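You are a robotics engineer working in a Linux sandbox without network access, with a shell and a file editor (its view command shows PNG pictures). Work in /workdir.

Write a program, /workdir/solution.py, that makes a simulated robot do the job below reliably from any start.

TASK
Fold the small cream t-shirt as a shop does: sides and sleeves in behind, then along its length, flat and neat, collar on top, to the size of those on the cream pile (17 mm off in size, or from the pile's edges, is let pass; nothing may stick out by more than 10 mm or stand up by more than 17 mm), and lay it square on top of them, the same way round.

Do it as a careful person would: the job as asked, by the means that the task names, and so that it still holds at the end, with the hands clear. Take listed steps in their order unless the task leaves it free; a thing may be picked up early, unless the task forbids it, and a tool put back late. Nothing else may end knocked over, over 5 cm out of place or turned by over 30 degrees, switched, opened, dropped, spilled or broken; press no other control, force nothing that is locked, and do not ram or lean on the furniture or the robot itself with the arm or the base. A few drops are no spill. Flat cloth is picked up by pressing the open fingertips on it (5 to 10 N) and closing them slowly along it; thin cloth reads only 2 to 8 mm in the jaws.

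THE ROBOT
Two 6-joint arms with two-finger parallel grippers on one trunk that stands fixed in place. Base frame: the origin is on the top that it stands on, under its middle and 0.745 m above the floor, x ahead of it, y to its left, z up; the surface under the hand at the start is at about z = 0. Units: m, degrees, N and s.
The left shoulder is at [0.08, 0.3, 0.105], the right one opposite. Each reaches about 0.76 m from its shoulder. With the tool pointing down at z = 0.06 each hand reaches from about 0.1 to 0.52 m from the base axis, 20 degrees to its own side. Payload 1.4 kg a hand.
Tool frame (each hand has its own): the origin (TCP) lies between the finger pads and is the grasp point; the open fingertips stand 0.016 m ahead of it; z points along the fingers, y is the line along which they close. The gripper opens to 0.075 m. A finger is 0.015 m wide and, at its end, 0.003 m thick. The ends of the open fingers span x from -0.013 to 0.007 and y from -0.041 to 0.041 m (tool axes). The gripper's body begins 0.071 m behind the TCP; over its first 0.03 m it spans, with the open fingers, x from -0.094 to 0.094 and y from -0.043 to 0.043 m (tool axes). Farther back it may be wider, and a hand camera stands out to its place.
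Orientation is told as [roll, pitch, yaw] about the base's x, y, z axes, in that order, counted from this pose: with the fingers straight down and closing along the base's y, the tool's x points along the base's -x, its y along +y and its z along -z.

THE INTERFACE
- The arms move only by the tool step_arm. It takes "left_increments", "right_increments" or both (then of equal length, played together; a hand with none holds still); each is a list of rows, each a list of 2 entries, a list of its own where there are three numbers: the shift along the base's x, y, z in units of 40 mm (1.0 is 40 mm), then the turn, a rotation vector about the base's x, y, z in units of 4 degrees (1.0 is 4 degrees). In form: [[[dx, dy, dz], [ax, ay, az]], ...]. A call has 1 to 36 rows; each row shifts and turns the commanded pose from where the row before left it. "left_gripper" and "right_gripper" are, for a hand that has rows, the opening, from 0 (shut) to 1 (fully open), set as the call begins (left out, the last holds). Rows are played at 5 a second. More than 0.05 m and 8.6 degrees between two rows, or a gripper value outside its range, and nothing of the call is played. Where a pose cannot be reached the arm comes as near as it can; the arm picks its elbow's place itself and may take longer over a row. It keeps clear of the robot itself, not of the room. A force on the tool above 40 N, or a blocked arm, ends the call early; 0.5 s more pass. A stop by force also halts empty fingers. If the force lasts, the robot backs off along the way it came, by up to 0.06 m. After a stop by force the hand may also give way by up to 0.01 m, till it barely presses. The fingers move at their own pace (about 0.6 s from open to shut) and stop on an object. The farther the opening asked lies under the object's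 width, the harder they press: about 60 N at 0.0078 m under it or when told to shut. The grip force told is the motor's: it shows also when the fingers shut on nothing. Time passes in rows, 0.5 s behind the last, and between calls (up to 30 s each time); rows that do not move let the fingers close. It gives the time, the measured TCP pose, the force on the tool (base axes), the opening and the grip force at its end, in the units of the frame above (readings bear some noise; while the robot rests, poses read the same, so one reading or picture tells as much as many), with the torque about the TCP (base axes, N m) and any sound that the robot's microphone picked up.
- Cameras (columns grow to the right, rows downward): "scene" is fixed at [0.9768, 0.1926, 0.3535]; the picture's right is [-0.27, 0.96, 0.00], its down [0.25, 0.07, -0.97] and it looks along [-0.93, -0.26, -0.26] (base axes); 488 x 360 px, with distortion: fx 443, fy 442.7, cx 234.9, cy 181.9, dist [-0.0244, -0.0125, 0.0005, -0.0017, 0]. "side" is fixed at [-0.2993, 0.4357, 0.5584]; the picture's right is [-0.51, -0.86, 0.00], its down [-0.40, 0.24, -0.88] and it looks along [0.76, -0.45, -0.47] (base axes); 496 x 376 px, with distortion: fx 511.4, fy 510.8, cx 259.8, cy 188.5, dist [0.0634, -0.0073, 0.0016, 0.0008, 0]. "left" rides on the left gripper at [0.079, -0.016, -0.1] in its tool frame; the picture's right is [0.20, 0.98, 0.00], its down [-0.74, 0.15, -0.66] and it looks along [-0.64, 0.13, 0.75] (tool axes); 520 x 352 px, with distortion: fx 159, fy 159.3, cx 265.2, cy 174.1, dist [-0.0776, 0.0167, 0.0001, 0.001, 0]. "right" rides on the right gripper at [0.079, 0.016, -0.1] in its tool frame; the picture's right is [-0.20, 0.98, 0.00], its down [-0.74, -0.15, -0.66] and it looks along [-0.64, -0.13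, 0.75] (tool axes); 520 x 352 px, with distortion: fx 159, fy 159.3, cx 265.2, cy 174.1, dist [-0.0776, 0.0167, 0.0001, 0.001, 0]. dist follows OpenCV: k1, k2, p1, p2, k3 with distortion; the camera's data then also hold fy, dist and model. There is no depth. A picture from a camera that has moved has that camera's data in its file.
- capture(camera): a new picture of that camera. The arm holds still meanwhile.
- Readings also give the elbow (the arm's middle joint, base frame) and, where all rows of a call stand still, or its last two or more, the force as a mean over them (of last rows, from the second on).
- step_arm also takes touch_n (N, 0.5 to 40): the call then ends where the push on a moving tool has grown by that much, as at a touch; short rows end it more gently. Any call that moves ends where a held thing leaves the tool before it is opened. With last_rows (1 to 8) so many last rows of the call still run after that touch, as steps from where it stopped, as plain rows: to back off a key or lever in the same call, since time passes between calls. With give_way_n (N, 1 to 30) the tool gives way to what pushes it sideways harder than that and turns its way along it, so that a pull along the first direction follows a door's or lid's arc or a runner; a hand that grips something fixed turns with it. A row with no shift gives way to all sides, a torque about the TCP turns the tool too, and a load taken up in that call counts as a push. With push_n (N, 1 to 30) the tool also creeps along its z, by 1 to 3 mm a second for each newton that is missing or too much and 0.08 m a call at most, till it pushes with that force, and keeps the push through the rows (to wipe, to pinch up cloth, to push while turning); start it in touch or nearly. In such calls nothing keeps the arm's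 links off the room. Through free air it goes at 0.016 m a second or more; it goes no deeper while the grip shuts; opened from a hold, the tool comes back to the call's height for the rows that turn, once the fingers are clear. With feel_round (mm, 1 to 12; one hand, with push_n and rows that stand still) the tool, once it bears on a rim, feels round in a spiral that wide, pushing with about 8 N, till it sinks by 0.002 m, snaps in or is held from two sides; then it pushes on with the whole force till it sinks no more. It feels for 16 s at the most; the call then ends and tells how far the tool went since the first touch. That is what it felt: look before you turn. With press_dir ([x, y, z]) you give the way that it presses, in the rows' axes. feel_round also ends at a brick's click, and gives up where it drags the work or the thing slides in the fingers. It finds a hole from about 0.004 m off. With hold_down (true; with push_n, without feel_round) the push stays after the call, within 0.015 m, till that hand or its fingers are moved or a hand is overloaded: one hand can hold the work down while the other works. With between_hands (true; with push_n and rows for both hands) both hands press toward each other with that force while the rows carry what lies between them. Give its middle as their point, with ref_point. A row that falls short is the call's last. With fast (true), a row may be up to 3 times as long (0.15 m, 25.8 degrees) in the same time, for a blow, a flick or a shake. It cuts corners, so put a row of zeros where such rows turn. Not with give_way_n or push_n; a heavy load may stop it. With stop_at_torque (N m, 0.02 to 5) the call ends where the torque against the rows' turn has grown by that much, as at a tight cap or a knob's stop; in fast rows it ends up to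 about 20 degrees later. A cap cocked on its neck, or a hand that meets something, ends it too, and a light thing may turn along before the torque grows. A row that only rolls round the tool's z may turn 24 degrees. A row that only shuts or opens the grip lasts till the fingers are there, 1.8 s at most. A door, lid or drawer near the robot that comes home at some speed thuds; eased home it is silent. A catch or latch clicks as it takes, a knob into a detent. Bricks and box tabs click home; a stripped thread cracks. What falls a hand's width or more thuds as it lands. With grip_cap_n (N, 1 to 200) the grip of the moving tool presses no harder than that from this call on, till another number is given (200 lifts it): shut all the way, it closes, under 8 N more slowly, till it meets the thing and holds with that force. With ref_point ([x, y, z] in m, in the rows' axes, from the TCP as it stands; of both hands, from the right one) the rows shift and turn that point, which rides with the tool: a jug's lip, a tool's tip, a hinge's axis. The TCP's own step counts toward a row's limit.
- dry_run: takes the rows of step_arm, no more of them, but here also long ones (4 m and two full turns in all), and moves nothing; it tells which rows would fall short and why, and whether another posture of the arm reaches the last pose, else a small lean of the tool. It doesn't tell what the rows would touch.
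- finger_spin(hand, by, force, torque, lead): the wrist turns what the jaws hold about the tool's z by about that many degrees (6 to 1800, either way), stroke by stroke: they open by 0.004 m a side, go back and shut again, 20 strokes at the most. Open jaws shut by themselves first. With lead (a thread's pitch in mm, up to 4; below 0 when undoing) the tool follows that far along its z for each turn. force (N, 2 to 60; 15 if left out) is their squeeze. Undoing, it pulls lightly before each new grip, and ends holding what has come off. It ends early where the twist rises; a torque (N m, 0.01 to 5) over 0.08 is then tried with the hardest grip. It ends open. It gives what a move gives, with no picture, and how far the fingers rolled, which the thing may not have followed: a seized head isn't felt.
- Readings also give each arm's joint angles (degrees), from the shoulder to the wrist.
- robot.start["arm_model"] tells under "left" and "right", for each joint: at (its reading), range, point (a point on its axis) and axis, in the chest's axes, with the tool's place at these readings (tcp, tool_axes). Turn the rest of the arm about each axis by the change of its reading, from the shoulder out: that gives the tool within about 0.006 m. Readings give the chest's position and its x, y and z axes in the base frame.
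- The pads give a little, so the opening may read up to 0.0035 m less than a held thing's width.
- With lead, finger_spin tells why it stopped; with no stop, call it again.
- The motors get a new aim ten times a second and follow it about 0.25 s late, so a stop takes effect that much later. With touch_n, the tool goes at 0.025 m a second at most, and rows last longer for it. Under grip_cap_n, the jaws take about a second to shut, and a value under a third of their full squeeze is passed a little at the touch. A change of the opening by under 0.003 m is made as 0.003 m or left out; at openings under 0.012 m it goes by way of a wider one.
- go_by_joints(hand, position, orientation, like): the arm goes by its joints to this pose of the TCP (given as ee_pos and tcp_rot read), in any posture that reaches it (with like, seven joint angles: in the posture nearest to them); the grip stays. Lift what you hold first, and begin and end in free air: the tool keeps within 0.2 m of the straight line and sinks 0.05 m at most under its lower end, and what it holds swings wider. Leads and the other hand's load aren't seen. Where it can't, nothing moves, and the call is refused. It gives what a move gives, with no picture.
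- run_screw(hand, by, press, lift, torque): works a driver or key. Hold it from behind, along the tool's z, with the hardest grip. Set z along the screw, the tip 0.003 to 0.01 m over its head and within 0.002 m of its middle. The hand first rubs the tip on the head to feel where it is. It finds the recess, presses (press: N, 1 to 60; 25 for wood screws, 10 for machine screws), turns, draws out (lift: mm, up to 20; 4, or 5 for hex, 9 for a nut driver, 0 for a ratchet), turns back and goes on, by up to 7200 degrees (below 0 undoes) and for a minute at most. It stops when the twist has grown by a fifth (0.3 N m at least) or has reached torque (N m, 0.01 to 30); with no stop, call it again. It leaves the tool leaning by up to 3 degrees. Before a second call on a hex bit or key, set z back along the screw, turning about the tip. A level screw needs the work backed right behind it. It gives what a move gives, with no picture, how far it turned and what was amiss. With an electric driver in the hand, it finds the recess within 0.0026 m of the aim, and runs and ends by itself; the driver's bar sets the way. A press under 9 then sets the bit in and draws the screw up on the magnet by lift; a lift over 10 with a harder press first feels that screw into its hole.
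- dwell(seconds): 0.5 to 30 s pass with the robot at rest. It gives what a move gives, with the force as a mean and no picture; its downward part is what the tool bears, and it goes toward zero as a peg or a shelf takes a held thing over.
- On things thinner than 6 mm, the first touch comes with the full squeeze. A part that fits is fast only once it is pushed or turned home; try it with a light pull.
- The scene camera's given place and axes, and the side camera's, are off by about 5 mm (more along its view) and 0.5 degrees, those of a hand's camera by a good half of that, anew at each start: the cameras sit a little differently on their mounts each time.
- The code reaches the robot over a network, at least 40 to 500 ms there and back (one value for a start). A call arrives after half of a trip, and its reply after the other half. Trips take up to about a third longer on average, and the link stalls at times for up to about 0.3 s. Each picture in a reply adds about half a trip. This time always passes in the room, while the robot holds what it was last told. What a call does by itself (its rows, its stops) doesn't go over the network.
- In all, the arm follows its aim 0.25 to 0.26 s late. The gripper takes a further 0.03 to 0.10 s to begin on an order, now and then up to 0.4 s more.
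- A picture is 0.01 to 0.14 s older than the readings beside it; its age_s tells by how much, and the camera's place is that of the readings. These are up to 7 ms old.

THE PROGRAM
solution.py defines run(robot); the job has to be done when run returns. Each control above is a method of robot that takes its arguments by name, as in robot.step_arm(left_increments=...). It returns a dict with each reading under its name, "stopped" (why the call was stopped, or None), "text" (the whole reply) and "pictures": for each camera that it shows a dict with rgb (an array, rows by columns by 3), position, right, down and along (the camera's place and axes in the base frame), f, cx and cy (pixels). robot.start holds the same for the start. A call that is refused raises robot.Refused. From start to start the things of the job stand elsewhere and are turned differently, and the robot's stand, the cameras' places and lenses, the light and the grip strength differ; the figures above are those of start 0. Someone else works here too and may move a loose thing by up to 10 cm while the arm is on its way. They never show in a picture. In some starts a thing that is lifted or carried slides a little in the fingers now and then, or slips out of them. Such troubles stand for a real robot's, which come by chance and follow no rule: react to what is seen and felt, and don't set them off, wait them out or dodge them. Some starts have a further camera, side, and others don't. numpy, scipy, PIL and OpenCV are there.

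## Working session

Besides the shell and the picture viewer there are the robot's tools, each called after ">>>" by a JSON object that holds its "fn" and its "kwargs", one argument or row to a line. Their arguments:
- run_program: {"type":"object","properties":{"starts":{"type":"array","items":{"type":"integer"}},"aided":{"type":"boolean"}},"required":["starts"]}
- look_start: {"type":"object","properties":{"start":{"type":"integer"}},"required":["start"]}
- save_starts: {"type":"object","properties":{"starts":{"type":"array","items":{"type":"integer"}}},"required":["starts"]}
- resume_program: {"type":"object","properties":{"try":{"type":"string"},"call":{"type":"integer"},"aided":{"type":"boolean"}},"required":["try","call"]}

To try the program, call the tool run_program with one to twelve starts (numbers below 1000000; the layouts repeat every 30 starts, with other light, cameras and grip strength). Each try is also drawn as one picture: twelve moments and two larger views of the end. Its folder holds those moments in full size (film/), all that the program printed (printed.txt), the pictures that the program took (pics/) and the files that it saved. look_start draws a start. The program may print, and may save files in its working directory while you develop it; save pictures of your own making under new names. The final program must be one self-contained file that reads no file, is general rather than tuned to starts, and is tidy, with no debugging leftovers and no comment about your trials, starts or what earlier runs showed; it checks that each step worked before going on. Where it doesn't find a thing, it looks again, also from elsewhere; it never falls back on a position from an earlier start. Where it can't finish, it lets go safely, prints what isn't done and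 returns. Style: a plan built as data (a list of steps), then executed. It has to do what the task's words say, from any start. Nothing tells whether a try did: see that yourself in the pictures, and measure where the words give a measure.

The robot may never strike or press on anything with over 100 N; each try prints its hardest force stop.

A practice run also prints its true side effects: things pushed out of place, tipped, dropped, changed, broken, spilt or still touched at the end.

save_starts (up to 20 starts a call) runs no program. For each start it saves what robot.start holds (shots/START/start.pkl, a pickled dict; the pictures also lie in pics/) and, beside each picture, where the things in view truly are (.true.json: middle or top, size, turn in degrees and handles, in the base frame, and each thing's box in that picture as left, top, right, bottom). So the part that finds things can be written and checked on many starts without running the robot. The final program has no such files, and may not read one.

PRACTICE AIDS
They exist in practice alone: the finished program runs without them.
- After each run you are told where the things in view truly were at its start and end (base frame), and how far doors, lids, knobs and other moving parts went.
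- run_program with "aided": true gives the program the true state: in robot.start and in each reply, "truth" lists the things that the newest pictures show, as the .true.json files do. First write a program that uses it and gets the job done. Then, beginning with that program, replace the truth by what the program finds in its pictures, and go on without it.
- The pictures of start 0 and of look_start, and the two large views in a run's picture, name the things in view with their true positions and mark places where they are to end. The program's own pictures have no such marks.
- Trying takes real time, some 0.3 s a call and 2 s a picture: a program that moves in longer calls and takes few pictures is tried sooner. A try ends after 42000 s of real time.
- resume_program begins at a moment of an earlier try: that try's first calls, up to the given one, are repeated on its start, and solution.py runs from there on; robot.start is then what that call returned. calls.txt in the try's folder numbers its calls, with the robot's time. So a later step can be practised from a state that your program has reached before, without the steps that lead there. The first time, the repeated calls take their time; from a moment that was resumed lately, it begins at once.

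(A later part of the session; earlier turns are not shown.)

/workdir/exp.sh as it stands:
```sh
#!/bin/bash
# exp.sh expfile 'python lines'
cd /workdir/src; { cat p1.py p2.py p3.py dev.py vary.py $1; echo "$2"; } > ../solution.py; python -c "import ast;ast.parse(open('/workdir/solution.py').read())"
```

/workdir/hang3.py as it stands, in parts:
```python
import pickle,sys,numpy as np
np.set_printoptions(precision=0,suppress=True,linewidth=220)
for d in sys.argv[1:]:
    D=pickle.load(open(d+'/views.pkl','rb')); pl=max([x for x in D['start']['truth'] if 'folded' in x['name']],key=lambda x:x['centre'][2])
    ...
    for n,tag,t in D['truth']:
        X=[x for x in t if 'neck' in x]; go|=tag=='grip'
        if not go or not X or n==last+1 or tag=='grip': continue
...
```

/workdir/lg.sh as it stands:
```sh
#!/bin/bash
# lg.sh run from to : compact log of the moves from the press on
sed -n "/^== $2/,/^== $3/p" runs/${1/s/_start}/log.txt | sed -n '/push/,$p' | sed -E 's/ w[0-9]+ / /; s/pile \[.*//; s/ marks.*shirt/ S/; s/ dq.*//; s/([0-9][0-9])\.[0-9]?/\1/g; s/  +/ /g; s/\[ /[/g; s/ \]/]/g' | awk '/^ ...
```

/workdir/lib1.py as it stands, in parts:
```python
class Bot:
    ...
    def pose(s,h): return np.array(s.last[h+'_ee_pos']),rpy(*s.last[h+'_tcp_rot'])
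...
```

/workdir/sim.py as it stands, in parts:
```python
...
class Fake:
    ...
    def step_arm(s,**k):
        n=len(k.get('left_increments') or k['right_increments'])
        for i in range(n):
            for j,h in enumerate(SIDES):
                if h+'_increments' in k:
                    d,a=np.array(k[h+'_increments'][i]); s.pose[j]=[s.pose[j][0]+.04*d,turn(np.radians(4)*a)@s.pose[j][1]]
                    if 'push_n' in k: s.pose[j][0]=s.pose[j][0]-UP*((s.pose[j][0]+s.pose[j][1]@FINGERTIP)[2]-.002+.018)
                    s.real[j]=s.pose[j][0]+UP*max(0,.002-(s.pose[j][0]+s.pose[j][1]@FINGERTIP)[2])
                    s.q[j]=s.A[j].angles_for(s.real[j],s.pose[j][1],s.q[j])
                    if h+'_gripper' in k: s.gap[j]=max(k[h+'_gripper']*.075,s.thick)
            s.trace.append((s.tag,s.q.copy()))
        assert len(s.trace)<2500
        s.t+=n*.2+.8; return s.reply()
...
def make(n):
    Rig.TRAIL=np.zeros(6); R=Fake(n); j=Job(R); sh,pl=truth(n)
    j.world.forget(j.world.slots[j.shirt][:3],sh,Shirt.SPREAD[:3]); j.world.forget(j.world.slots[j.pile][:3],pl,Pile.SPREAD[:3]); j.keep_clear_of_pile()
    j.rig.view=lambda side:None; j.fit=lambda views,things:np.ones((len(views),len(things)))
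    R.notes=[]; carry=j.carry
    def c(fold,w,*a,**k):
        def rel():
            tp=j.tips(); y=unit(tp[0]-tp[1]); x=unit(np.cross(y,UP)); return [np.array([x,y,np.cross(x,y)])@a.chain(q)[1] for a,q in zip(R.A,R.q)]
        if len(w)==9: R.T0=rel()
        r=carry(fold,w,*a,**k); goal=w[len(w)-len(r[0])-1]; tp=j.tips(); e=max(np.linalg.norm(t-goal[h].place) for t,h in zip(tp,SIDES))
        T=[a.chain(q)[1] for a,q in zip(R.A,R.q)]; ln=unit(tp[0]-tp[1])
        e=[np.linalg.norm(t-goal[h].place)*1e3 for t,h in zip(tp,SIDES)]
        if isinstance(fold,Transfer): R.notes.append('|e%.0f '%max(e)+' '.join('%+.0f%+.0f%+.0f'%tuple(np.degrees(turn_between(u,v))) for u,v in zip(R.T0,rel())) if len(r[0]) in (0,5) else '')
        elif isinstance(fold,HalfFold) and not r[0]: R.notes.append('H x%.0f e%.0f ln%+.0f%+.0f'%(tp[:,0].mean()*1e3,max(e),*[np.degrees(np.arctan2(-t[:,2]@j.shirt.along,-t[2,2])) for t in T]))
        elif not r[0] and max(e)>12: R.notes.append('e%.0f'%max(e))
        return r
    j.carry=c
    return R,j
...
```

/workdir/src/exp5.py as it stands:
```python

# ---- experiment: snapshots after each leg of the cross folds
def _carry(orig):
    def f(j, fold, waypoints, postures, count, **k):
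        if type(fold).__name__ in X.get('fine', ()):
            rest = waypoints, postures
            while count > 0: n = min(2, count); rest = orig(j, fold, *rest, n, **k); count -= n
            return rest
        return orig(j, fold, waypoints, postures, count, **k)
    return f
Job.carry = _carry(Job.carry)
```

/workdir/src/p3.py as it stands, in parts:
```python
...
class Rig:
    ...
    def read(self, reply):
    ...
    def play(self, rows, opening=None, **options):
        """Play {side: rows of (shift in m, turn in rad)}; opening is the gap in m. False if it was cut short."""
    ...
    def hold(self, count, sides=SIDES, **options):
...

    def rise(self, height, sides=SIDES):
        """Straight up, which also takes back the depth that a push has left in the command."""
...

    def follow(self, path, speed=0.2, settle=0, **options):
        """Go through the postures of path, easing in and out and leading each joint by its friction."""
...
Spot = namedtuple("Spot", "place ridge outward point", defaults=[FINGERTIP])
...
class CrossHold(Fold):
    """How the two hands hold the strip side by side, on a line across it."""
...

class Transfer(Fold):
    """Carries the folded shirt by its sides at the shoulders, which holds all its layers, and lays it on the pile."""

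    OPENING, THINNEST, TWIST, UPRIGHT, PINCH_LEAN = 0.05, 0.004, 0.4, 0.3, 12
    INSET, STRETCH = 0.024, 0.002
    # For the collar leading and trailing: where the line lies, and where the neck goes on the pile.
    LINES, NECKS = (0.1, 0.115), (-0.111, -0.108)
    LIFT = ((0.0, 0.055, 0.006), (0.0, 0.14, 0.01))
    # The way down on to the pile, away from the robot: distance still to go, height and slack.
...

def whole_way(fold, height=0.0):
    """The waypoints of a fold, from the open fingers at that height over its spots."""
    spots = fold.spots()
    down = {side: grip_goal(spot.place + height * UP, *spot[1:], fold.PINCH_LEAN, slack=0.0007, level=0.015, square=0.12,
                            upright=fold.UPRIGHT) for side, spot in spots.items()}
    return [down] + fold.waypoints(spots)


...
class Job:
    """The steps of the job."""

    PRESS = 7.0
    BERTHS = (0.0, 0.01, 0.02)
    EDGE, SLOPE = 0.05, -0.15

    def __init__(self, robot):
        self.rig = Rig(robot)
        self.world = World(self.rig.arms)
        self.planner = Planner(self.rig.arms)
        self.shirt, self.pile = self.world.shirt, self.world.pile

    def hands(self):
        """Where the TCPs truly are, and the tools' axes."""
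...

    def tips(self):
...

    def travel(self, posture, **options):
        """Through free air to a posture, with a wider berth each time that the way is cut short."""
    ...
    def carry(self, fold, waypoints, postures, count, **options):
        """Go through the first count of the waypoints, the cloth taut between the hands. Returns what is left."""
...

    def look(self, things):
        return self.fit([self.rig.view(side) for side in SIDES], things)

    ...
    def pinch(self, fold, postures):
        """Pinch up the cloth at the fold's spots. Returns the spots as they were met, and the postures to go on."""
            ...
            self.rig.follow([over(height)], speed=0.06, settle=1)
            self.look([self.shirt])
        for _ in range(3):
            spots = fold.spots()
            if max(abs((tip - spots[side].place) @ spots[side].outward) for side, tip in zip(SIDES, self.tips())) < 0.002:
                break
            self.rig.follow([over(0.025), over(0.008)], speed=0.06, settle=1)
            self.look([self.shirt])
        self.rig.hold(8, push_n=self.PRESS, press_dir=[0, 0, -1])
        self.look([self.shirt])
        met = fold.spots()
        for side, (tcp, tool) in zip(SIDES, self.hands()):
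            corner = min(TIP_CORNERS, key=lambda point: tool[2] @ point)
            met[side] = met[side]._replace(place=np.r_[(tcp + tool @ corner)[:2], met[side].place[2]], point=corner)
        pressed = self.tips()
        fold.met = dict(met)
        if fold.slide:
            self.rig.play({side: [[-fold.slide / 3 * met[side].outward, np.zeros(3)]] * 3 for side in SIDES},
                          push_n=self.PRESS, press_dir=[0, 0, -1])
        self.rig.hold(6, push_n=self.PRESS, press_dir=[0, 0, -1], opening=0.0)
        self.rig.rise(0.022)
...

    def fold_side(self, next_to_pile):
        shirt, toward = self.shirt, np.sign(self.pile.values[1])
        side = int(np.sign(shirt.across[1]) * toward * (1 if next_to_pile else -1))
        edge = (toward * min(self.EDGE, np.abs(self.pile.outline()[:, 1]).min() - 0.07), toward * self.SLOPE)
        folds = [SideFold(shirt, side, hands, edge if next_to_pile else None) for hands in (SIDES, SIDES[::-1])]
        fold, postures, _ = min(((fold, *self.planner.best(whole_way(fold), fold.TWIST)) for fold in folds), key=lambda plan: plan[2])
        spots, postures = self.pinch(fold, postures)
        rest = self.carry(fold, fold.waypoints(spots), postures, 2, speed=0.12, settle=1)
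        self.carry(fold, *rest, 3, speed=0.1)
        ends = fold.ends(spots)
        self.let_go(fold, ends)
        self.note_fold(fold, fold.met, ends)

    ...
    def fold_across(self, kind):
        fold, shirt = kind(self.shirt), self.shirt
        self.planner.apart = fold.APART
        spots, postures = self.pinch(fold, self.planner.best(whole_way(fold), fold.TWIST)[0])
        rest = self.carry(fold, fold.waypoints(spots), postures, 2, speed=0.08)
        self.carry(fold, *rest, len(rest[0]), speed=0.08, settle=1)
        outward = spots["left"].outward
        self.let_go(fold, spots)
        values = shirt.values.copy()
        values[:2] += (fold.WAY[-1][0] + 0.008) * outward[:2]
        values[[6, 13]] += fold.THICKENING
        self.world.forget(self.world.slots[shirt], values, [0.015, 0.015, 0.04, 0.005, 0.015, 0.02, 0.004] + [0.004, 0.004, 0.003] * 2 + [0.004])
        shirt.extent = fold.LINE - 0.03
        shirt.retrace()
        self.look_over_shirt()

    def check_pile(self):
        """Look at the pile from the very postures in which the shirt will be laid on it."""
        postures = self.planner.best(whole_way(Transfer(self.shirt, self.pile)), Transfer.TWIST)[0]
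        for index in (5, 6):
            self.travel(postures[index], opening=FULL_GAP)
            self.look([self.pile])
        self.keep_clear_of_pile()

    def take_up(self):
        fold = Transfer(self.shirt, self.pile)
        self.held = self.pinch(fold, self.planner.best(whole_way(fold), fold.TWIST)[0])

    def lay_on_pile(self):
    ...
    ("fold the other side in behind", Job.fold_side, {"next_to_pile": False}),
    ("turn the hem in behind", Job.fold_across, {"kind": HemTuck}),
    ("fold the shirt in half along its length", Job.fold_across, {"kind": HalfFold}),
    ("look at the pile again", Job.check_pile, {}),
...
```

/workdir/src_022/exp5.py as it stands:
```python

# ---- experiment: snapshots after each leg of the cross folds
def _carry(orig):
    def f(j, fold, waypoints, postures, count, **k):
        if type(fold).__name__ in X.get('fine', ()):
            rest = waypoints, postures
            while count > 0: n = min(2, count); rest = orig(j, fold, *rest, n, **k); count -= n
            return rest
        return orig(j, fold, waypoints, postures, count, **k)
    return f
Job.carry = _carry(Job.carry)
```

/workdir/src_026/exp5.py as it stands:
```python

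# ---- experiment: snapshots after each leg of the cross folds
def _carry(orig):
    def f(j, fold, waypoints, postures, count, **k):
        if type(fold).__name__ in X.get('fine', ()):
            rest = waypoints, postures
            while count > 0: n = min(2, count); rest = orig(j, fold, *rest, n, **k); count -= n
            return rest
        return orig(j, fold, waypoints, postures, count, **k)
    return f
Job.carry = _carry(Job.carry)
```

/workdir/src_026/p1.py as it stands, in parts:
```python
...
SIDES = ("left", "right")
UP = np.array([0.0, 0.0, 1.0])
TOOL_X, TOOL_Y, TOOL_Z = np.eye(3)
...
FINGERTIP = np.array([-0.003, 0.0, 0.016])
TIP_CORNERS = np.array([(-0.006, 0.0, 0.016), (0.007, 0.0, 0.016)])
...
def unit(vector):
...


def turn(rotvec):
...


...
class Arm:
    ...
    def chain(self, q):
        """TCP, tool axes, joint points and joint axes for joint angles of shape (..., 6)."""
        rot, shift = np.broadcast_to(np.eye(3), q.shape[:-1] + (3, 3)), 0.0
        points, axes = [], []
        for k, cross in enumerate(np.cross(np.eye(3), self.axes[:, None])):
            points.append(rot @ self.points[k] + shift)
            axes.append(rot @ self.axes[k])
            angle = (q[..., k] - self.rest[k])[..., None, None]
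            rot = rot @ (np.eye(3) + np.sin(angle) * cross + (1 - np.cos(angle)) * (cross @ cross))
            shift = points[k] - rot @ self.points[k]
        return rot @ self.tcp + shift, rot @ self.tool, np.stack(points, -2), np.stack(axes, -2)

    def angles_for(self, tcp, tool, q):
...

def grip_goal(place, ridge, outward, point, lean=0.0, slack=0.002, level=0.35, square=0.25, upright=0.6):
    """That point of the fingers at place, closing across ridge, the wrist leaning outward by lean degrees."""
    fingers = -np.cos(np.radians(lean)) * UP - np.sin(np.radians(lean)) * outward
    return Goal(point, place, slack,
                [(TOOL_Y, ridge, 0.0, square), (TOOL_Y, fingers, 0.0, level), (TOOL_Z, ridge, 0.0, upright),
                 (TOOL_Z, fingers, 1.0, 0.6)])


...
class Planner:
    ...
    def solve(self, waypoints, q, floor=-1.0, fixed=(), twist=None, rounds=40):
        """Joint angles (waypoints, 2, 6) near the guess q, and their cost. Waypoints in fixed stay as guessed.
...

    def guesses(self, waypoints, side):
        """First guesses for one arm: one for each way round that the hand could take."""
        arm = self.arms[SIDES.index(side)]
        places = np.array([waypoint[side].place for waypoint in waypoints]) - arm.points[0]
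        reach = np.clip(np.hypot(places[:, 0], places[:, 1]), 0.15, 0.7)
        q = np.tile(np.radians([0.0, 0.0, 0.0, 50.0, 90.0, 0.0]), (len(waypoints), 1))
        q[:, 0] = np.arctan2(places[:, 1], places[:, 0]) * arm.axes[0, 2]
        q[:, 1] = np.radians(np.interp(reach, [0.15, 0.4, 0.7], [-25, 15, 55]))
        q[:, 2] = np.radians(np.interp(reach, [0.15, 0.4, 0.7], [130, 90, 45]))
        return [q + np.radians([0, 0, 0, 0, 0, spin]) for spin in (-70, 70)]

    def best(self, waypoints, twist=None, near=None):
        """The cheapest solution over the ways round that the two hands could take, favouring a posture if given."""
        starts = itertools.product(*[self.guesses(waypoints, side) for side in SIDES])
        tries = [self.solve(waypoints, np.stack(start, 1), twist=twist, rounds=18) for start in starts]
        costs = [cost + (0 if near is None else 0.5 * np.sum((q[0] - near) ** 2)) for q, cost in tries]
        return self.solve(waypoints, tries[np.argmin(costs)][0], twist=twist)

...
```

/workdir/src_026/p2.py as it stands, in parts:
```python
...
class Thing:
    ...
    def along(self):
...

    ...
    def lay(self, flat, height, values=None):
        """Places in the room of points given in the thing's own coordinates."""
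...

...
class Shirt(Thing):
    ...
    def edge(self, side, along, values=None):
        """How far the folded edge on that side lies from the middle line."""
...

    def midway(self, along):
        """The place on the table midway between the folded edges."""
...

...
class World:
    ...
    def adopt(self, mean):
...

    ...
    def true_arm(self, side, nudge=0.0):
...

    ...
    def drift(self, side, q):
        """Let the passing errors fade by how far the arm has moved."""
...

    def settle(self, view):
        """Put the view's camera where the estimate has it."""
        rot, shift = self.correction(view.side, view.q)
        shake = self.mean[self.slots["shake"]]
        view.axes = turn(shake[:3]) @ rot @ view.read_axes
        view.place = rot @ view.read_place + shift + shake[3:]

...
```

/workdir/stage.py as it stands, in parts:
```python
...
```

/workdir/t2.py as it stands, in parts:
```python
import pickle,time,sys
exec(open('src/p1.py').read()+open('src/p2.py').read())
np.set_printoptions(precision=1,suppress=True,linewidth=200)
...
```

View /workdir/v/a.png

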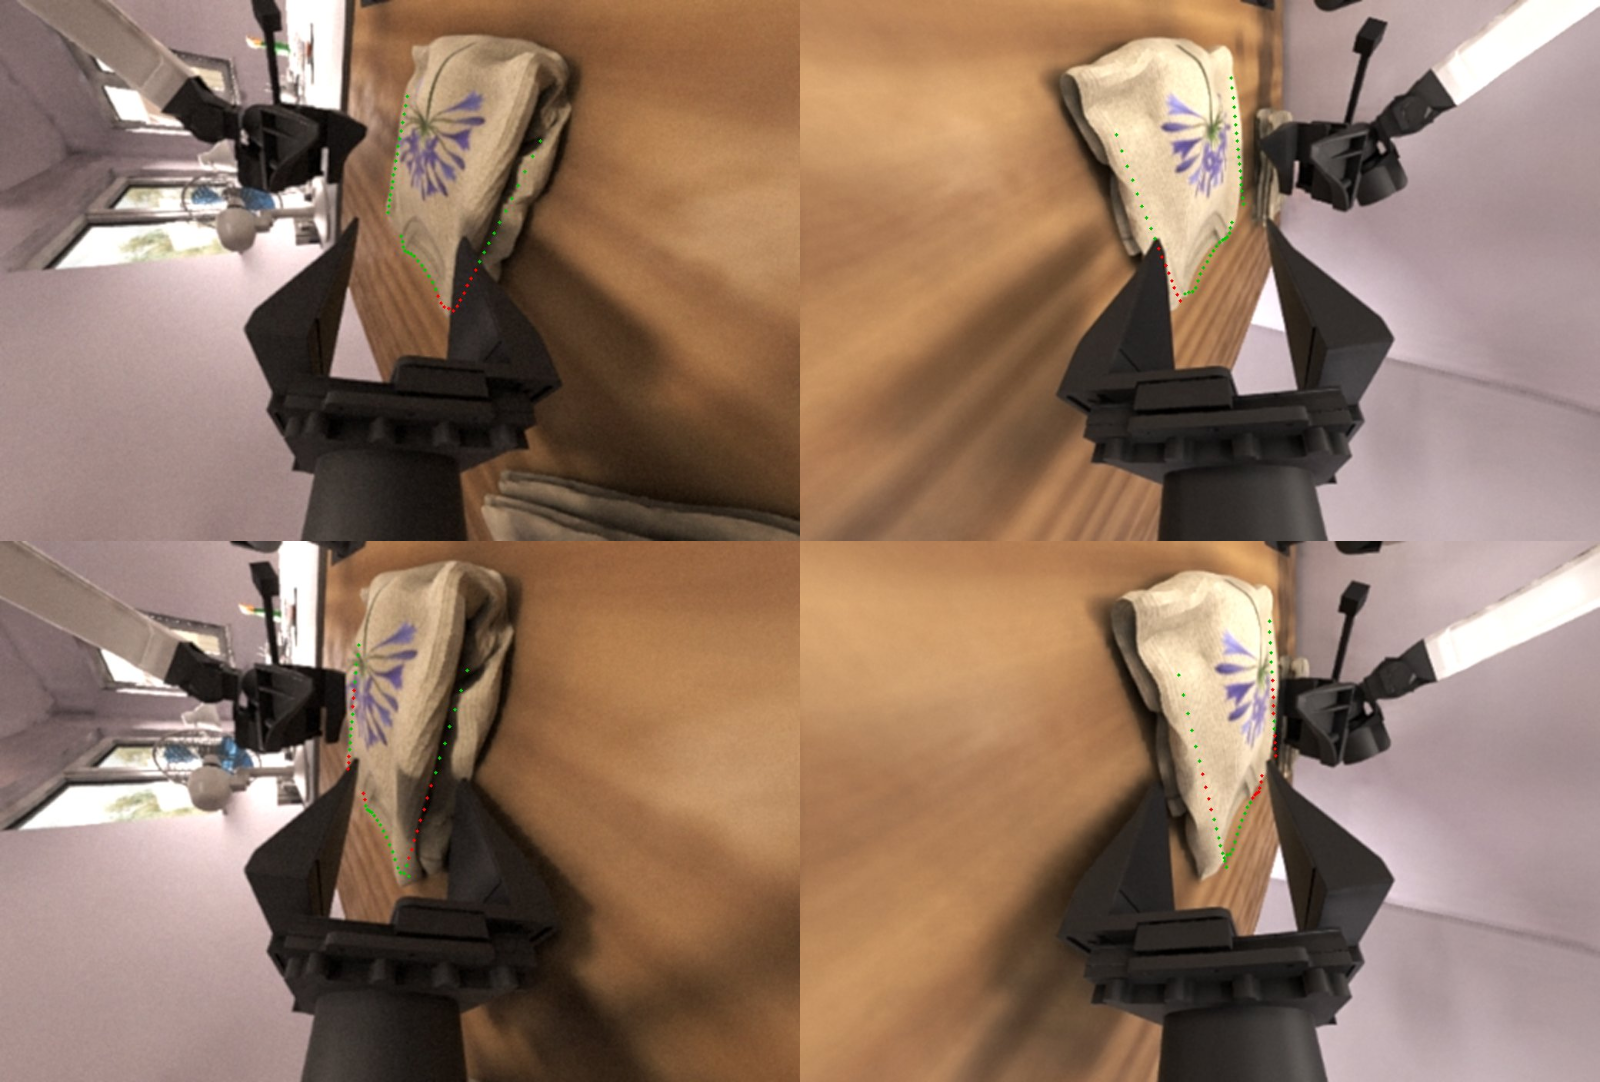

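```bash
cd /workdir; python - <<'E'
s=open('src/p1.py').read()
s=s.replace('''def grip_goal(place, ridge, outward, point, lean=0.0, slack=0.002, level=0.35, square=0.25, upright=0.6):
    """That point of the fingers at place, closing across ridge, the wrist leaning outward by lean degrees."""
    fingers = -np.cos(np.radians(lean)) * UP''','''def grip_goal(place, ridge, outward, point, lean=0.0, slack=0.002, level=0.35, square=0.25, upright=0.6, up=UP):
    """That point of the fingers at place, closing across ridge, the wrist leaning outward by lean degrees."""
    fingers = -np.cos(np.radians(lean)) * up''')
s=s.replace('''    def guesses(self, waypoints, side):''','''    def guesses(self, waypoints, side, spins):''').replace("for spin in (-70, 70)]","for spin in spins]")
s=s.replace("def best(self, waypoints, twist=None, near=None):","def best(self, waypoints, twist=None, near=None, spins=(-70, 70)):").replace("self.guesses(waypoints, side) for","self.guesses(waypoints, side, spins) for")
open('src/p1.py','w').write(s)

s=open('src/p2.py').read()
s=s.replace('''    def settle(self, view):''','''    def touch(self, side, q, points, height, spread):
        """Take in that the lowest of these points of the tool is at that height."""
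        def lowest(nudge):
            tcp, tool = self.true_arm(side, nudge).chain(q)[:2]
            return tcp[2] + (points @ tool[2]).min()

        self.drift(side, q)
        slots, row = self.slots[side], np.zeros(len(self.mean))
        row[slots] = [(lowest(nudge) - lowest(0.0)) / 1e-5 for nudge in 1e-5 * np.eye(len(slots))]
        gain = self.cov @ row / (row @ self.cov @ row + spread ** 2)
        self.adopt(self.mean + gain * (height - lowest(0.0)))
        self.cov = self.cov - np.outer(gain, row @ self.cov)

    def settle(self, view):''')
open('src/p2.py','w').write(s)

s=open('src/p3.py').read()
a=s.index('class Transfer(Fold):'); b=s.index('def whole_way')
s=s[:a]+'''class EdgeHold(Fold):
    """How the two hands hold the folded strip across its width, each with a finger slid under an edge."""

    OPENING, THINNEST, TWIST = 0.06, 0.003, 0.5
    LEAN, BITE, SLACK = 60, 0.04, 0.002
    RELEASE, RETREAT = 0.022, ((0.05, 0.012, -0.008), (0.065, 0.02, 0.03))
    # How far from the neck the hands hold, and their way: distance toward the hem, height, roll and slack.
    LINE, WAY = 0.0, ()

    def __init__(self, shirt):
        self.shirt = shirt

    def axis(self):
        return unit(self.shirt.midway(self.shirt.extent) - self.shirt.midway(0.02))

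    def spots(self):
        shirt, way = self.shirt, self.axis()
        half = (shirt.edge(1, self.LINE) + shirt.edge(-1, self.LINE)) / 2
        left = np.cross(UP, way) * np.sign(way[0])
        return {side: Spot(shirt.midway(self.LINE) + sign * half * left, way, sign * left,
                           FINGERTIP + sign * (self.OPENING / 2 + 0.003) * TOOL_Y) for side, sign in zip(SIDES, (1, -1))}

    def beside(self, distance, height):
        """The lower fingertips so far outside the edges."""
        return {side: grip_goal(spot.place + distance * spot.outward + height * UP, *spot[1:], self.LEAN, 0.001, 0.03, 0.07, 0.07)
                for side, spot in self.spots().items()}

    def pair(self, spots, pivot, place, slack, swing=0.0, roll=0.0):
        """The hands where they are when the point pivot of the table has been carried to place."""
        rot, cos, sin, goals = turn(swing * UP), np.cos(np.radians(roll)), np.sin(np.radians(roll)), {}
        for side, (held, ridge, outward, point) in spots.items():
            offset = (held - self.SLACK * outward - pivot) * [1, 1, 0]
            goals[side] = grip_goal(place + rot @ offset, rot @ (cos * ridge - sin * UP), rot @ outward, point, self.LEAN, slack,
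                                    0.5, 0.12, 0.1, rot @ (cos * UP + sin * ridge))
        return goals

    def waypoints(self, spots):
        pivot = (spots["left"].place + spots["right"].place) / 2 * [1, 1, 0]
        return [self.pair(spots, pivot, pivot + distance * spots["left"].ridge + height * UP, slack, roll=roll)
                for distance, height, roll, slack in self.WAY]


class EdgeTuck(EdgeHold):
    LINE, THICKENING = 0.315, (0.0, 0.0)
    WAY = ((-0.025, 0.06, 20, 0.005), (-0.07, 0.125, 65, 0.003), (-0.05, 0.11, 60, 0.003), (-0.02, 0.09, 45, 0.003),
           (0.012, 0.06, 25, 0.003), (0.032, 0.032, 8, 0.002))


class EdgeFold(EdgeHold):
    LINE, THICKENING = 0.195, (0.012, 0.014)
    WAY = ((0.02, 0.055, 5, 0.005), (0.07, 0.1, 20, 0.004), (0.115, 0.11, 30, 0.004), (0.165, 0.1, 30, 0.004),
           (0.21, 0.065, 20, 0.003), (0.245, 0.035, 8, 0.002))


class Transfer(EdgeHold):
    """Carries the folded shirt by its sides, which holds all its layers, and lays it on the pile."""

    LINE, BITE, NECK = 0.108, 0.028, 0.104
    LIFT = ((0.055, 0.006), (0.13, 0.01))
    # The way down on to the pile, away from the robot: distance still to go, height and slack.
    SWEEP = ((0.04, 0.115, 0.012), (0.04, 0.09, 0.008), (0.028, 0.068, 0.005), (0.01, 0.05, 0.003), (-0.002, 0.038, 0.002),
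             (0.0, 0.02, 0.0015))
    RETREAT = ((0.04, 0.012, -0.004), (0.055, 0.02, 0.035))

    def __init__(self, shirt, pile):
        self.shirt, self.pile = shirt, pile

    def waypoints(self, spots):
        pile, way, pivot = self.pile, self.axis(), self.shirt.midway(self.NECK)
        swing = np.arctan2(np.cross(way, pile.along)[2], way @ pile.along)
        lift = [(pivot + height * UP, slack, 0.0) for height, slack in self.LIFT]
        sweep = [(pile.lay([0, -rest * np.sign(pile.along[0])], pile.top + height), slack, swing)
                 for rest, height, slack in self.SWEEP]
        between = (pivot + sweep[0][0]) / 2 * [1, 1, 0] + (sweep[0][0][2] + 0.008) * UP, np.array([0.03, 0.03, 0.006]), swing / 2
        return [self.pair(spots, pivot, *stage) for stage in [*lift, between, *sweep]]


'''+s[b:]
s=s.replace('''        self.rig.hold(8, push_n=self.PRESS, press_dir=[0, 0, -1])
        self.look([self.shirt])
''','''        self.rig.hold(8, push_n=self.PRESS, press_dir=[0, 0, -1])
        if isinstance(fold, SideFold):
            self.touch(0.002)
        self.look([self.shirt])
''')
s=s.replace('''    def look(self, things):''','''    def touch(self, height):
        """Tell the estimate that the lower fingertip of each hand is at that height."""
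        for side, q, gap in zip(SIDES, self.rig.q, self.rig.gaps):
            corners = np.vstack([TIP_CORNERS + sign * (gap / 2 + 0.003) * TOOL_Y for sign in (1, -1)])
            self.world.touch(side, q, corners, height, 0.001)
        self.planner.true_arms = [self.world.true_arm(side) for side in SIDES]

    def look(self, things):''')
s=s.replace('''    def fold_side(self, next_to_pile):''','''    def plan_hold(self, hold):
        """The postures beside the edges and along the hold's way."""
        held = {side: Spot(spot.place - hold.BITE * spot.outward, *spot[1:3]) for side, spot in hold.spots().items()}
        return self.planner.best([hold.beside(-hold.BITE, 0.0)] + hold.waypoints(held), hold.TWIST, spins=[0])[0]

    def scoop(self, hold):
        """Slide a finger under each edge and close. Returns the spots as they were met, and the postures to go on."""
        def beside(distance, height):
            return self.planner.solve([hold.beside(distance, height)], postures[:1])[0]

        def lower_tips():
            return np.array([tcp + tool @ edges[side].point for side, (tcp, tool) in zip(SIDES, self.hands())])

        postures, push = self.plan_hold(hold), {"push_n": self.GLIDE, "press_dir": [0, 0, -1]}
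        self.travel(beside(0.025, 0.06)[0], opening=hold.OPENING)
        self.look([self.shirt])
        for height in (0.025, 0.006):
            self.rig.follow(beside(0.02, height), speed=0.06, settle=1)
        self.rig.hold(8, **push)
        self.touch(0.0)
        edges = hold.spots()
        for _ in range(3):
            rest = [hold.BITE + (tip - edges[side].place) @ edges[side].outward for side, tip in zip(SIDES, lower_tips())]
            if max(rest) < 0.004:
                break
            count = int(max(rest) / 0.006) + 1
            self.rig.play({side: [[-way / count * edges[side].outward, np.zeros(3)]] * count for side, way in zip(SIDES, rest)}, **push)
        shifts = (lower_tips() - self.tips()) * [1, 1, 0.6]
        self.rig.play({side: [[share * shift, np.zeros(3)] for share in (0.4, 0.35, 0.25, 0, 0)] for side, shift in zip(SIDES, shifts)},
                      opening=0.0)
        met = {side: Spot(tip, *edges[side][1:3]) for side, tip in zip(SIDES, self.tips())}
        self.rig.rise(0.02)
        return met, postures[1:]

    def fold_side(self, next_to_pile):''')
s=s.replace("    PRESS = 7.0\n","    PRESS, GLIDE = 7.0, 3.0\n")
s=s.replace('''        self.planner.apart = fold.APART
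        spots, postures = self.pinch(fold, self.planner.best(whole_way(fold), fold.TWIST)[0])
        rest = self.carry(fold, fold.waypoints(spots), postures, 2, speed=0.08)
''','''        self.planner.apart = CrossHold.APART
        if isinstance(fold, EdgeHold):
            spots, postures = self.scoop(fold)
        else:
            spots, postures = self.pinch(fold, self.planner.best(whole_way(fold), fold.TWIST)[0])
        rest = self.carry(fold, fold.waypoints(spots), postures, 1, speed=0.08)
        rest = self.carry(fold, *rest, 1, speed=0.08)
''')
s=s.replace('''        outward = spots["left"].outward
''','''        outward = spots["left"].ridge if isinstance(fold, EdgeHold) else spots["left"].outward
''')
s=s.replace("postures = self.planner.best(whole_way(Transfer(self.shirt, self.pile)), Transfer.TWIST)[0]","postures = self.plan_hold(Transfer(self.shirt, self.pile))")
s=s.replace('''        fold = Transfer(self.shirt, self.pile)
        self.held = self.pinch(fold, self.planner.best(whole_way(fold), fold.TWIST)[0])
''','''        self.held = self.scoop(Transfer(self.shirt, self.pile))
''')
s=s.replace('{"kind": HemTuck}','{"kind": EdgeTuck}').replace('{"kind": HalfFold}','{"kind": EdgeFold}')
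open('src/p3.py','w').write(s)

s=open('sim.py').read()
a=s.index("        def rel():"); b=s.index("        return r\n    j.carry")
s=s[:a]+'''        r=carry(fold,w,*a,**k); goal=w[len(w)-len(r[0])-1]; tp=j.tips()
        T=[a.chain(q)[1] for a,q in zip(R.A,R.q)]
        e=[np.linalg.norm(t-goal[h].place)*1e3 for t,h in zip(tp,SIDES)]
        def ang(t,g): return '%.0f%+.0f%+.0f'%tuple(np.degrees([np.arcsin(abs(t[:,2]@unit(tp[0]-tp[1]))),np.arcsin(t[:,1]@g.aims[0][1]),np.arcsin(t[:,2]@g.aims[0][1])]))
        if isinstance(fold,EdgeHold):
            if len(r[0]) in {Transfer:(0,5),EdgeTuck:(4,),EdgeFold:(0,)}[type(fold)]: R.notes.append('|%s e%.0f '%(type(fold).__name__[4],max(e))+' '.join(ang(t,goal[h]) for t,h in zip(T,SIDES)))
        elif not r[0] and max(e)>12: R.notes.append('e%.0f'%max(e))
'''+s[b:]
s=s.replace("j.rig.view=lambda side:None;","j.touch=lambda h:None; j.rig.view=lambda side:None;")
s=s.replace("""                    if 'push_n' in k: s.pose[j][0]=s.pose[j][0]-UP*((s.pose[j][0]+s.pose[j][1]@FINGERTIP)[2]-.002+.018)
                    s.real[j]=s.pose[j][0]+UP*max(0,.002-(s.pose[j][0]+s.pose[j][1]@FINGERTIP)[2])""","""                    low=lambda:(s.pose[j][0]+s.pose[j][1]@FINGERTIP)[2]-abs(s.pose[j][1][2,1])*s.gap[j]/2
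                    if 'push_n' in k: s.pose[j][0]=s.pose[j][0]-UP*(low()-.002+.0025*k['push_n'])
                    s.real[j]=s.pose[j][0]+UP*max(0,.002-low())""")
open('sim.py','w').write(s)
E
export OMP_NUM_THREADS=1 OPENBLAS_NUM_THREADS=1; timeout 500 python sim.py v/s.pkl 18 28 0 20 7 6 14 27 10 11 12
```

```text
18 aa14@2 self38@6 lim3@7 |T e0 62+5+3 61-5+3 |F e0 33-2+1 31+2+2 |s e7 4+0-4 61+0-0 |s e0 3-1+0 60-0+0
28 aa12@2 self40@6 lim4@2 |T e0 61+5+3 61-5+3 |F e0 33-2+1 33+2+3 |s e12 25-2-2 76+0-8 |s e0 11-1-1 72+0-16
0 aa15@1 self69@1 lim4@7 |T e0 62+5+5 70-6+8 |F e1 65+1+5 61+2+21 |s e9 67+0+2 22-1+10 |s e0 77-0+3 16-0+2
20 aa15@2 self78@3 lim4@2 |T e0 63+5+5 64-6+9 |F e1 63-0+3 63+1+17 |s e5 67-0+3 48-1-1 |s e0 76+0+2 40-0-0
7 aa15@2 self42@6 lim3@7 |T e0 61+5+3 61-5+3 |F e0 34-2+2 30+2+1 |s e7 11+0-6 61+1+0 |s e0 13-0+1 59-0+0
6 aa14@1 self10@5 lim3@7 |T e0 56+5+4 60-5+3 |F e0 39-2+3 31+2+1 |s e14 24-1-5 62-0-1 |s e0 28-0+0 59+0+0
14 aa16@2 self34@5 lim3@7 |T e0 56+5+4 59-5+4 |F e0 39-2+3 31+2+0 |s e11 22+0-7 61+0-0 |s e0 29-0+0 58+0+0
27 aa16@1 self27@5 lim3@7 |T e0 61+5+4 59-5+4 |F e0 39-2+3 31+2+0 |s e8 22-2-4 61-1-2 |s e0 17-0-0 59-0+0
10 aa16@2 self41@4 lim4@7 |T e0 61+5+4 59-5+4 |F e0 39-2+3 31+2+0 |s e9 12-1-5 63-0-3 |s e0 6-1+0 64-0-0
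11 aa15@2 self46@6 lim4@2 |T e0 61+5+3 61-5+3 |F e0 35-2+3 30+2+1 |s e11 21-2-3 70-0-5 |s e0 10-1-0 80+0-6
12 aa15@2 self63@1 lim3@7 |T e0 63+5+5 66-5+6 |F e1 65+1+5 65+1+12 |s e7 60+1-0 7+1+8 |s e0 60-0-0 9-1-1
```

```bash
cd /workdir; ./exp.sh exp5.py 'RESUME=("026_start%d"%START,3,3); X=dict(fine=["EdgeTuck","EdgeFold"])'
```

```text
(no output)
```

>>> {"fn": "resume_program", "kwargs": {
  "try": "026_start37",
  "call": 62,
  "aided": true
}}

```text
start 37: the program ran to its end; ended at 202 s after 95 calls; force stops 0; side effects: none; picture: runs/028_start37/film.png
truly, at the start (base frame, m): small cream t-shirt middle [0.381, -0.123, 0.002], its own corners (two of the hem, then the upper outer ends) [[0.127, 0.006, 0.002], [0.177, -0.323, 0.002], [0.532, -0.355, 0.003], [0.456, 0.144, 0.003]], the middle of its top edge [0.582, -0.092, 0.002], 100% lying open; folded cream t-shirt middle [0.358, 0.298, 0.031], turned -99.0 degrees; folded cream t-shirt middle [0.355, 0.284, 0.01], turned -101.0 degrees; desk fan middle [0.602, -0.595, 0.215], turned -20.0 degrees; desk fan speed dial middle [0.578, -0.661, 0.062], turned to 0.0 degrees (shut 0.0, open 120.0); desk fan vanes middle [0.587, -0.635, 0.28], turned to 0.0 degrees (shut 0.0, open 180.0)
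truly, at the end (base frame, m): small cream t-shirt middle [0.36, 0.294, 0.06], its own corners (two of the hem, then the upper outer ends) [[0.45, 0.334, 0.048], [0.405, 0.253, 0.045], [0.437, 0.281, 0.043], [0.429, 0.298, 0.043]], the middle of its top edge [0.461, 0.308, 0.043], 25% lying open; folded cream t-shirt middle [0.358, 0.298, 0.031], turned -99.0 degrees; folded cream t-shirt middle [0.355, 0.284, 0.01], turned -101.0 degrees
truly, parts that move: desk fan speed dial turns from 0 (shut) to 120 (open) degrees: 0 at the start, 0 to 0 on the way, 0 at the end; desk fan vanes turns from 0 (shut) to 180 (open) degrees: 0 at the start, 0 to 0 on the way, 0 at the end
```

```bash
cd /workdir; export OMP_NUM_THREADS=1 OPENBLAS_NUM_THREADS=1; for i in 3 4; do ./lg.sh 028s37 $i $((i+1)) 130; done;  ./lg.sh 028s37 6 8 130; python stage.py runs/028_*; python hang3.py runs/028_*; ls runs/028_start37 | grep -c held_side;  python crop.py v/a.png 4 400 028s37:held:{1,2,3}:side 028s37:fold:0:side 028s37:held:{5,6,7}:side 028s37:fold:1:side 028s37:held:{8,11}:side 028s37:end:0
```

```text
t98 n8 push=3.0 tips [334 63 32] [330 -114 30] gap [59 59] Fz 4.5 4.2 
t100 n10 push=3.0 tips [336 15 28] [333 -55 29] gap [59 60] Fz 6.7 0.9 
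t101 n2 push=3.0 tips [334 4.8 28] [334 -54 29] gap [59 59] Fz 6.1 3.7 
t103 n5 open=0.0 tips [331 3.2 14] [332 -61 12] gap [7. 3.2] Fz 0.5 1.8 
t104 n3 tips [328 4.8 17] [329 -62 18] gap [7. 3.2] Fz -0.8 -1.1 
t106 n5 tips [350 3.7 58] [355 -61 59] gap [7. 3.2] Fz -1.1 0.1  miss [-6.8 3.3 -1.2] [-2.8 -1.1 -0.2]
t107 n6 tips [398 0.1 120] [404 -63 119] gap [7. 3.2] Fz 0.0 -0.6  miss [-2.8 1.2 -4.6] [1.5 -1.7 -6.]
t109 n6 tips [356 1.2 93] [356 -61 96] gap [7. 3.2] Fz 0.9 -1.0  miss [4.3 0.7 3.9] [4. -1. 6.4]
t112 n8 tips [304 2.3 33] [307 -59 34] gap [7. 3.2] Fz 0.7 0.8  miss [4.6 -0. 1.8] [6.3 -0.7 2.4]
t113 n3 open=0.022 tips [301 4.3 30] [305 -61 32] gap [22 22] Fz 1.3 0.3 
t115 n8 tips [301 83 88] [298 -138 90] gap [22 22] Fz -1.6 -1.3  miss [1.9 2. -3.3] [2.1 -1.7 -4.3]
t119 n16 open=0.075 tips [459 135 142] [466 -173 142] gap [74 74] Fz -0.8 -1.0  miss [-3.7 -0.4 3.7] [-2.5 0.1 4.1]
 fit11 l [81] tip own [-154 122] z142 S [597 -11 184] [-14 -17 41 6. 98 76 8.8 79 86 -5. 5.4] 
 fit12 r [94] tip own [158 143] z140 S [599 -10 183] [-14 -20 39 6. 97 73 6. 79 84 -6.9 5.3] 
== 4 fold the shirt in half along its length call 91

t130 n8 push=3.0 tips [401 55 30] [406 -116 27] gap [59 59] Fz 4.4 3.0 
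t132 n10 push=3.0 tips [404 9.6 29] [410 -63 29] gap [59 59] Fz 4.1 3.4 
t133 n2 push=3.0 tips [404 -2.1 28] [410 -57 29] gap [59 59] Fz 5.7 3.7 
t135 n5 open=0.0 tips [399 -5.8 12] [405 -56 15] gap [5.1 3.8] Fz 1.7 0.5 
t136 n3 tips [396 -4.8 13] [400 -57 16] gap [5.1 3.8] Fz -1.0 -0.9 
t138 n4 tips [384 -6.4 57] [389 -58 59] gap [5.1 3.8] Fz -0.1 -1.3  miss [4.5 2. 2.4] [4.4 -3.2 4.6]
t139 n6 tips [330 -7.5 99] [334 -58 100] gap [5.1 3.5] Fz -0.3 0.3  miss [0.8 2.6 -0.6] [-0.3 -1.4 0.4]
t142 n9 tips [238 -11 101] [242 -60 103] gap [5.1 3.5] Fz -0.4 0.1  miss [2.7 1.7 0.7] [2.2 -0.4 3.1]
t144 n9 tips [158 -16 35] [163 -62 33] gap [5.1 3.5] Fz 0.1 1.3  miss [3. -1.2 -0.2] [2.9 0.8 -1.7]
t146 n3 open=0.022 tips [156 -14 33] [160 -67 28] gap [21 21] Fz 1.0 1.0 
t148 n8 tips [154 48 111] [170 -124 111] gap [22 21] Fz -1.7 -0.2  miss [2. -1.6 1.1] [4.9 1.5 1.7]
t153 n14 open=0.075 tips [255 136 136] [269 -179 139] gap [74 74] Fz -1.3 -0.7  miss [-3.7 1.5 -1.7] [-2.1 0. -0.1]
 fit25 l [75] tip own [-158 42] z137 S [317 -17 184] [-14 -25 37 18 97 73 6. 82 84 -6.3 22] 
 fit26 r [66] tip own [157 49] z137 S [316 -19 182] [-14 -25 39 18 98 70 3.1 80 83 -8.1 22] 
== 5 look at the pile again call 120

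t170 n8 push=3.0 tips [215 49 30] [217 -119 30] gap [59 59] Fz 3.1 4.7 
t172 n8 push=3.0 tips [218 14 28] [215 -73 28] gap [59 60] Fz 4.8 1.2 
t173 n2 push=3.0 tips [219 7.1 29] [216 -73 28] gap [59 59] Fz 5.1 4.2 
t175 n5 open=0.0 tips [222 13 13] [220 -85 10] gap [8.6 8.] Fz 1.1 2.1 
t176 n3 tips [218 15 21] [213 -87 21] gap [8.6 8.] Fz -1.4 -1.3 
== 7 lay the shirt on the pile call 138
t179 n9 tips [222 13 130] [219 -83 125] gap [8.3 8.] Fz -1.6 -1.1  miss [-1.9 -0.2 -0.2] [-1.6 -2.5 -3.1]
t184 n22 tips [324 330 154] [309 242 149] gap [8. 8.] Fz -2.3 -1.1  miss [-4.6 -6. 0.4] [-2.6 -1.2 -1.1]
t186 n7 tips [371 332 80] [355 242 80] gap [8. 8.] Fz -0.8 -1.2  miss [-1.8 -2.2 1.2] [2.1 0.9 1.4]
t187 n4 tips [370 333 62] [352 243 64] gap [8. 8.] Fz 1.8 -0.7  miss [-1. -0.8 0.8] [0.8 1. 2.9]
t194 n3 open=0.022 tips [374 344 58] [352 243 64] gap [22 22] Fz 0.6 -0.1 
t196 n8 tips [382 377 143] [345 175 118] gap [22 22] Fz 0.2 -0.8  miss [2.4 0.5 -2.8] [3.7 -1.1 -9.8]
== 8 check the result call 152
028_start37
   13 N603,-3 a185 top50 corn -79,5 103,14 -68,312 68,340 hem -39,249,1 24,284,2 slv -31,64,5 48,105,1
   27 N316,9 a194 top73 corn -35,-8 129,24 -65,175 65,197 hem -4,9,5 51,50,2 slv 19,17,3 21,30,5
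028_start37
   37 neck 294,1,115 corn 262,1,123 429,-27,114 303,175,119 436,148,108 hem 287,17,108 369,25,103 top 162
   39 neck -27,-44,150 corn -58,-47,166 107,-51,138 -39,128,141 93,117,130 hem -46,-31,143 43,-11,129 top 202
   41 neck -33,-92,71 corn -64,-97,84 110,-84,71 -53,81,78 80,77,69 hem -53,-78,63 36,-51,57 top 123
   43 neck -34,-91,53 corn -65,-96,68 104,-92,56 -54,82,70 80,78,61 hem -47,-83,54 36,-51,45 top 105
   45 neck -26,-100,43 corn -55,-106,43 109,-89,36 -62,85,65 80,84,56 hem -50,-85,48 37,-53,45 top 94
12
```

View /workdir/v/a.png

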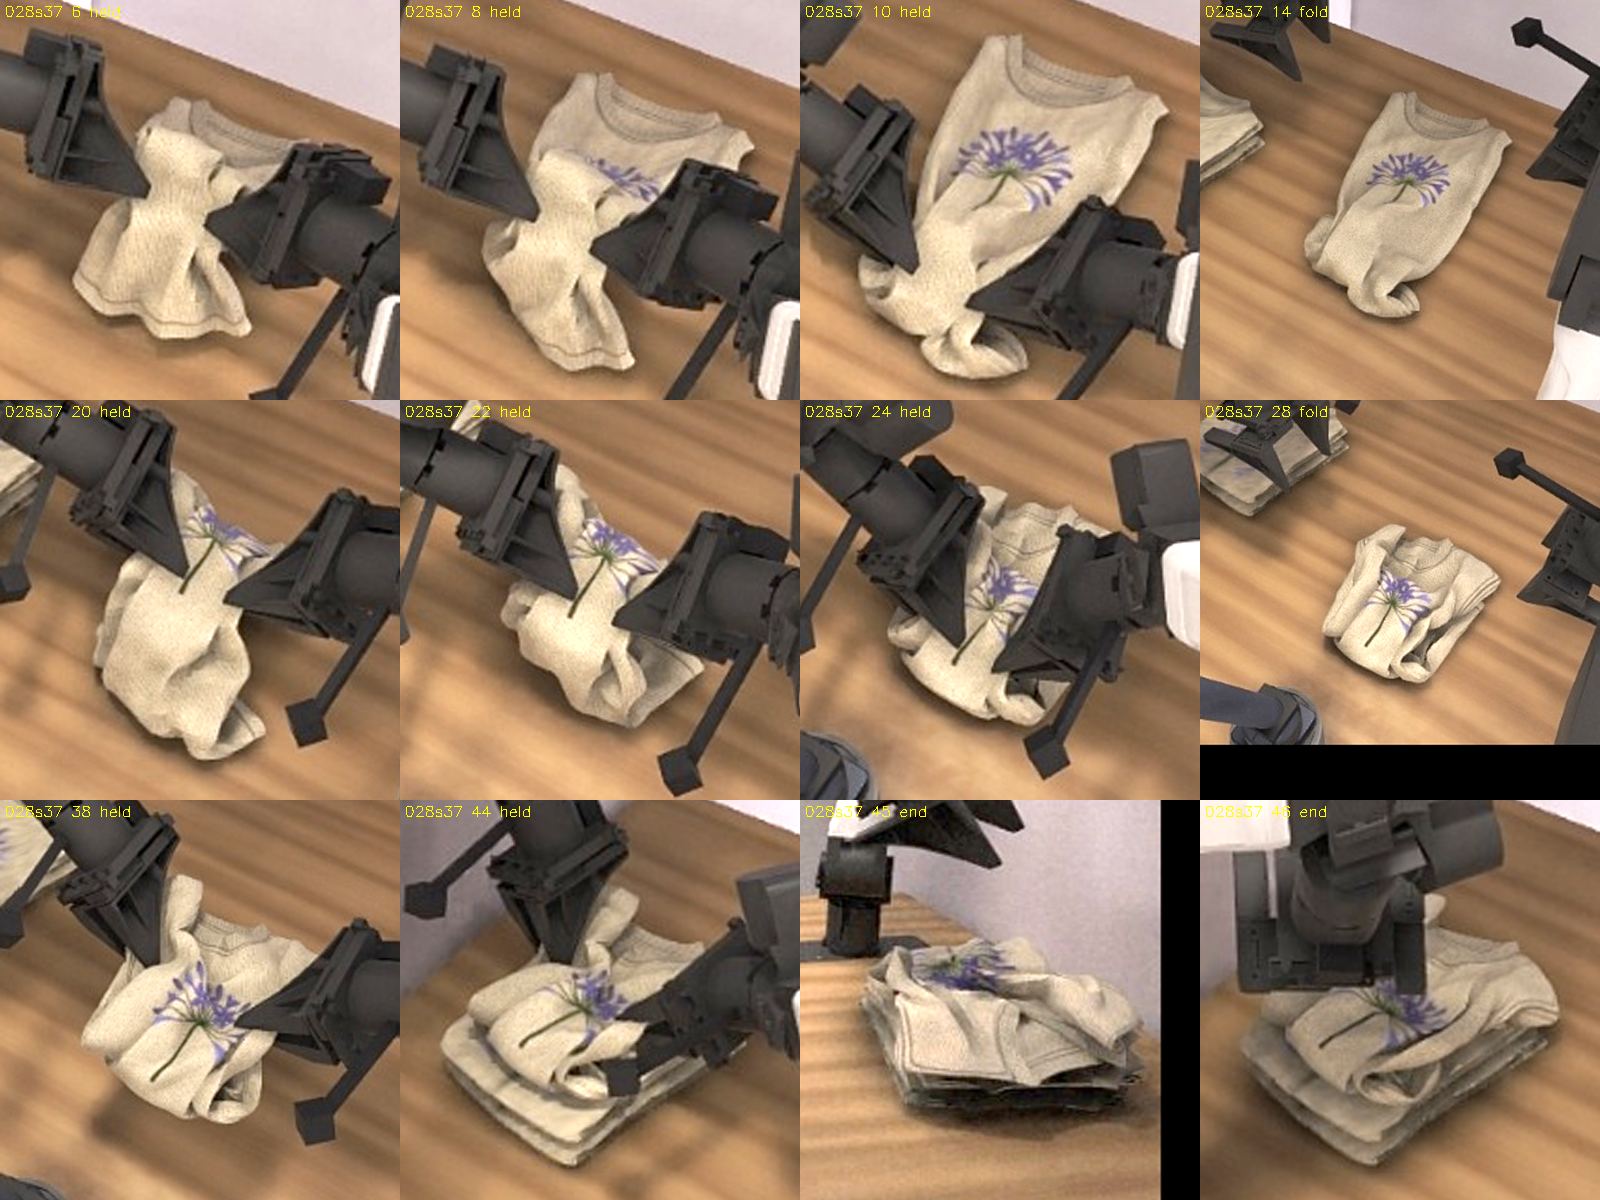

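```bash
cd /workdir; export OMP_NUM_THREADS=1 OPENBLAS_NUM_THREADS=1; sed -i "s/go|=tag=='grip'/go|=tag=='grip' or 'ALL' in __import__('os').environ/" hang3.py; ALL=1 python hang3.py runs/027_*; python crop.py v/a.png 4 400 028s37:held:0 028s37:held:1:scene 027s37:held:4:scene 027s37:held:5 027s37:held:6
```

```text
027_start37
   7 neck 314,-39,2 corn 239,-26,17 417,-44,6 273,169,19 445,147,11 hem 258,0,4 368,34,2 top 46
   9 neck 319,-39,2 corn 245,-30,16 422,-42,6 277,169,34 445,146,10 hem 269,-1,5 371,32,3 top 47
   11 neck 319,-39,2 corn 245,-30,16 422,-42,6 277,169,34 445,146,10 hem 269,-1,5 371,32,3 top 47
   13 neck 326,-39,2 corn 250,-33,13 431,-34,7 269,160,24 447,148,9 hem 273,-5,4 375,33,3 top 43
   17 neck 320,-26,111 corn 230,-10,141 425,-33,129 264,160,123 447,136,105 hem 257,1,120 373,31,125 top 173
   19 neck 7,-50,126 corn -73,-37,180 111,-44,148 -50,143,142 123,107,115 hem -64,-20,139 51,13,144 top 194
   21 neck -6,-93,49 corn -84,-89,104 94,-89,83 -71,100,77 104,83,50 hem -77,-67,63 34,-31,75 top 124
   23 neck -7,-94,43 corn -85,-88,87 94,-88,64 -72,102,67 105,87,47 hem -76,-69,53 37,-32,57 top 106
   25 neck -31,-99,43 corn -109,-94,31 69,-93,65 -95,103,55 87,85,66 hem -91,-74,45 30,-34,47 top 88
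```

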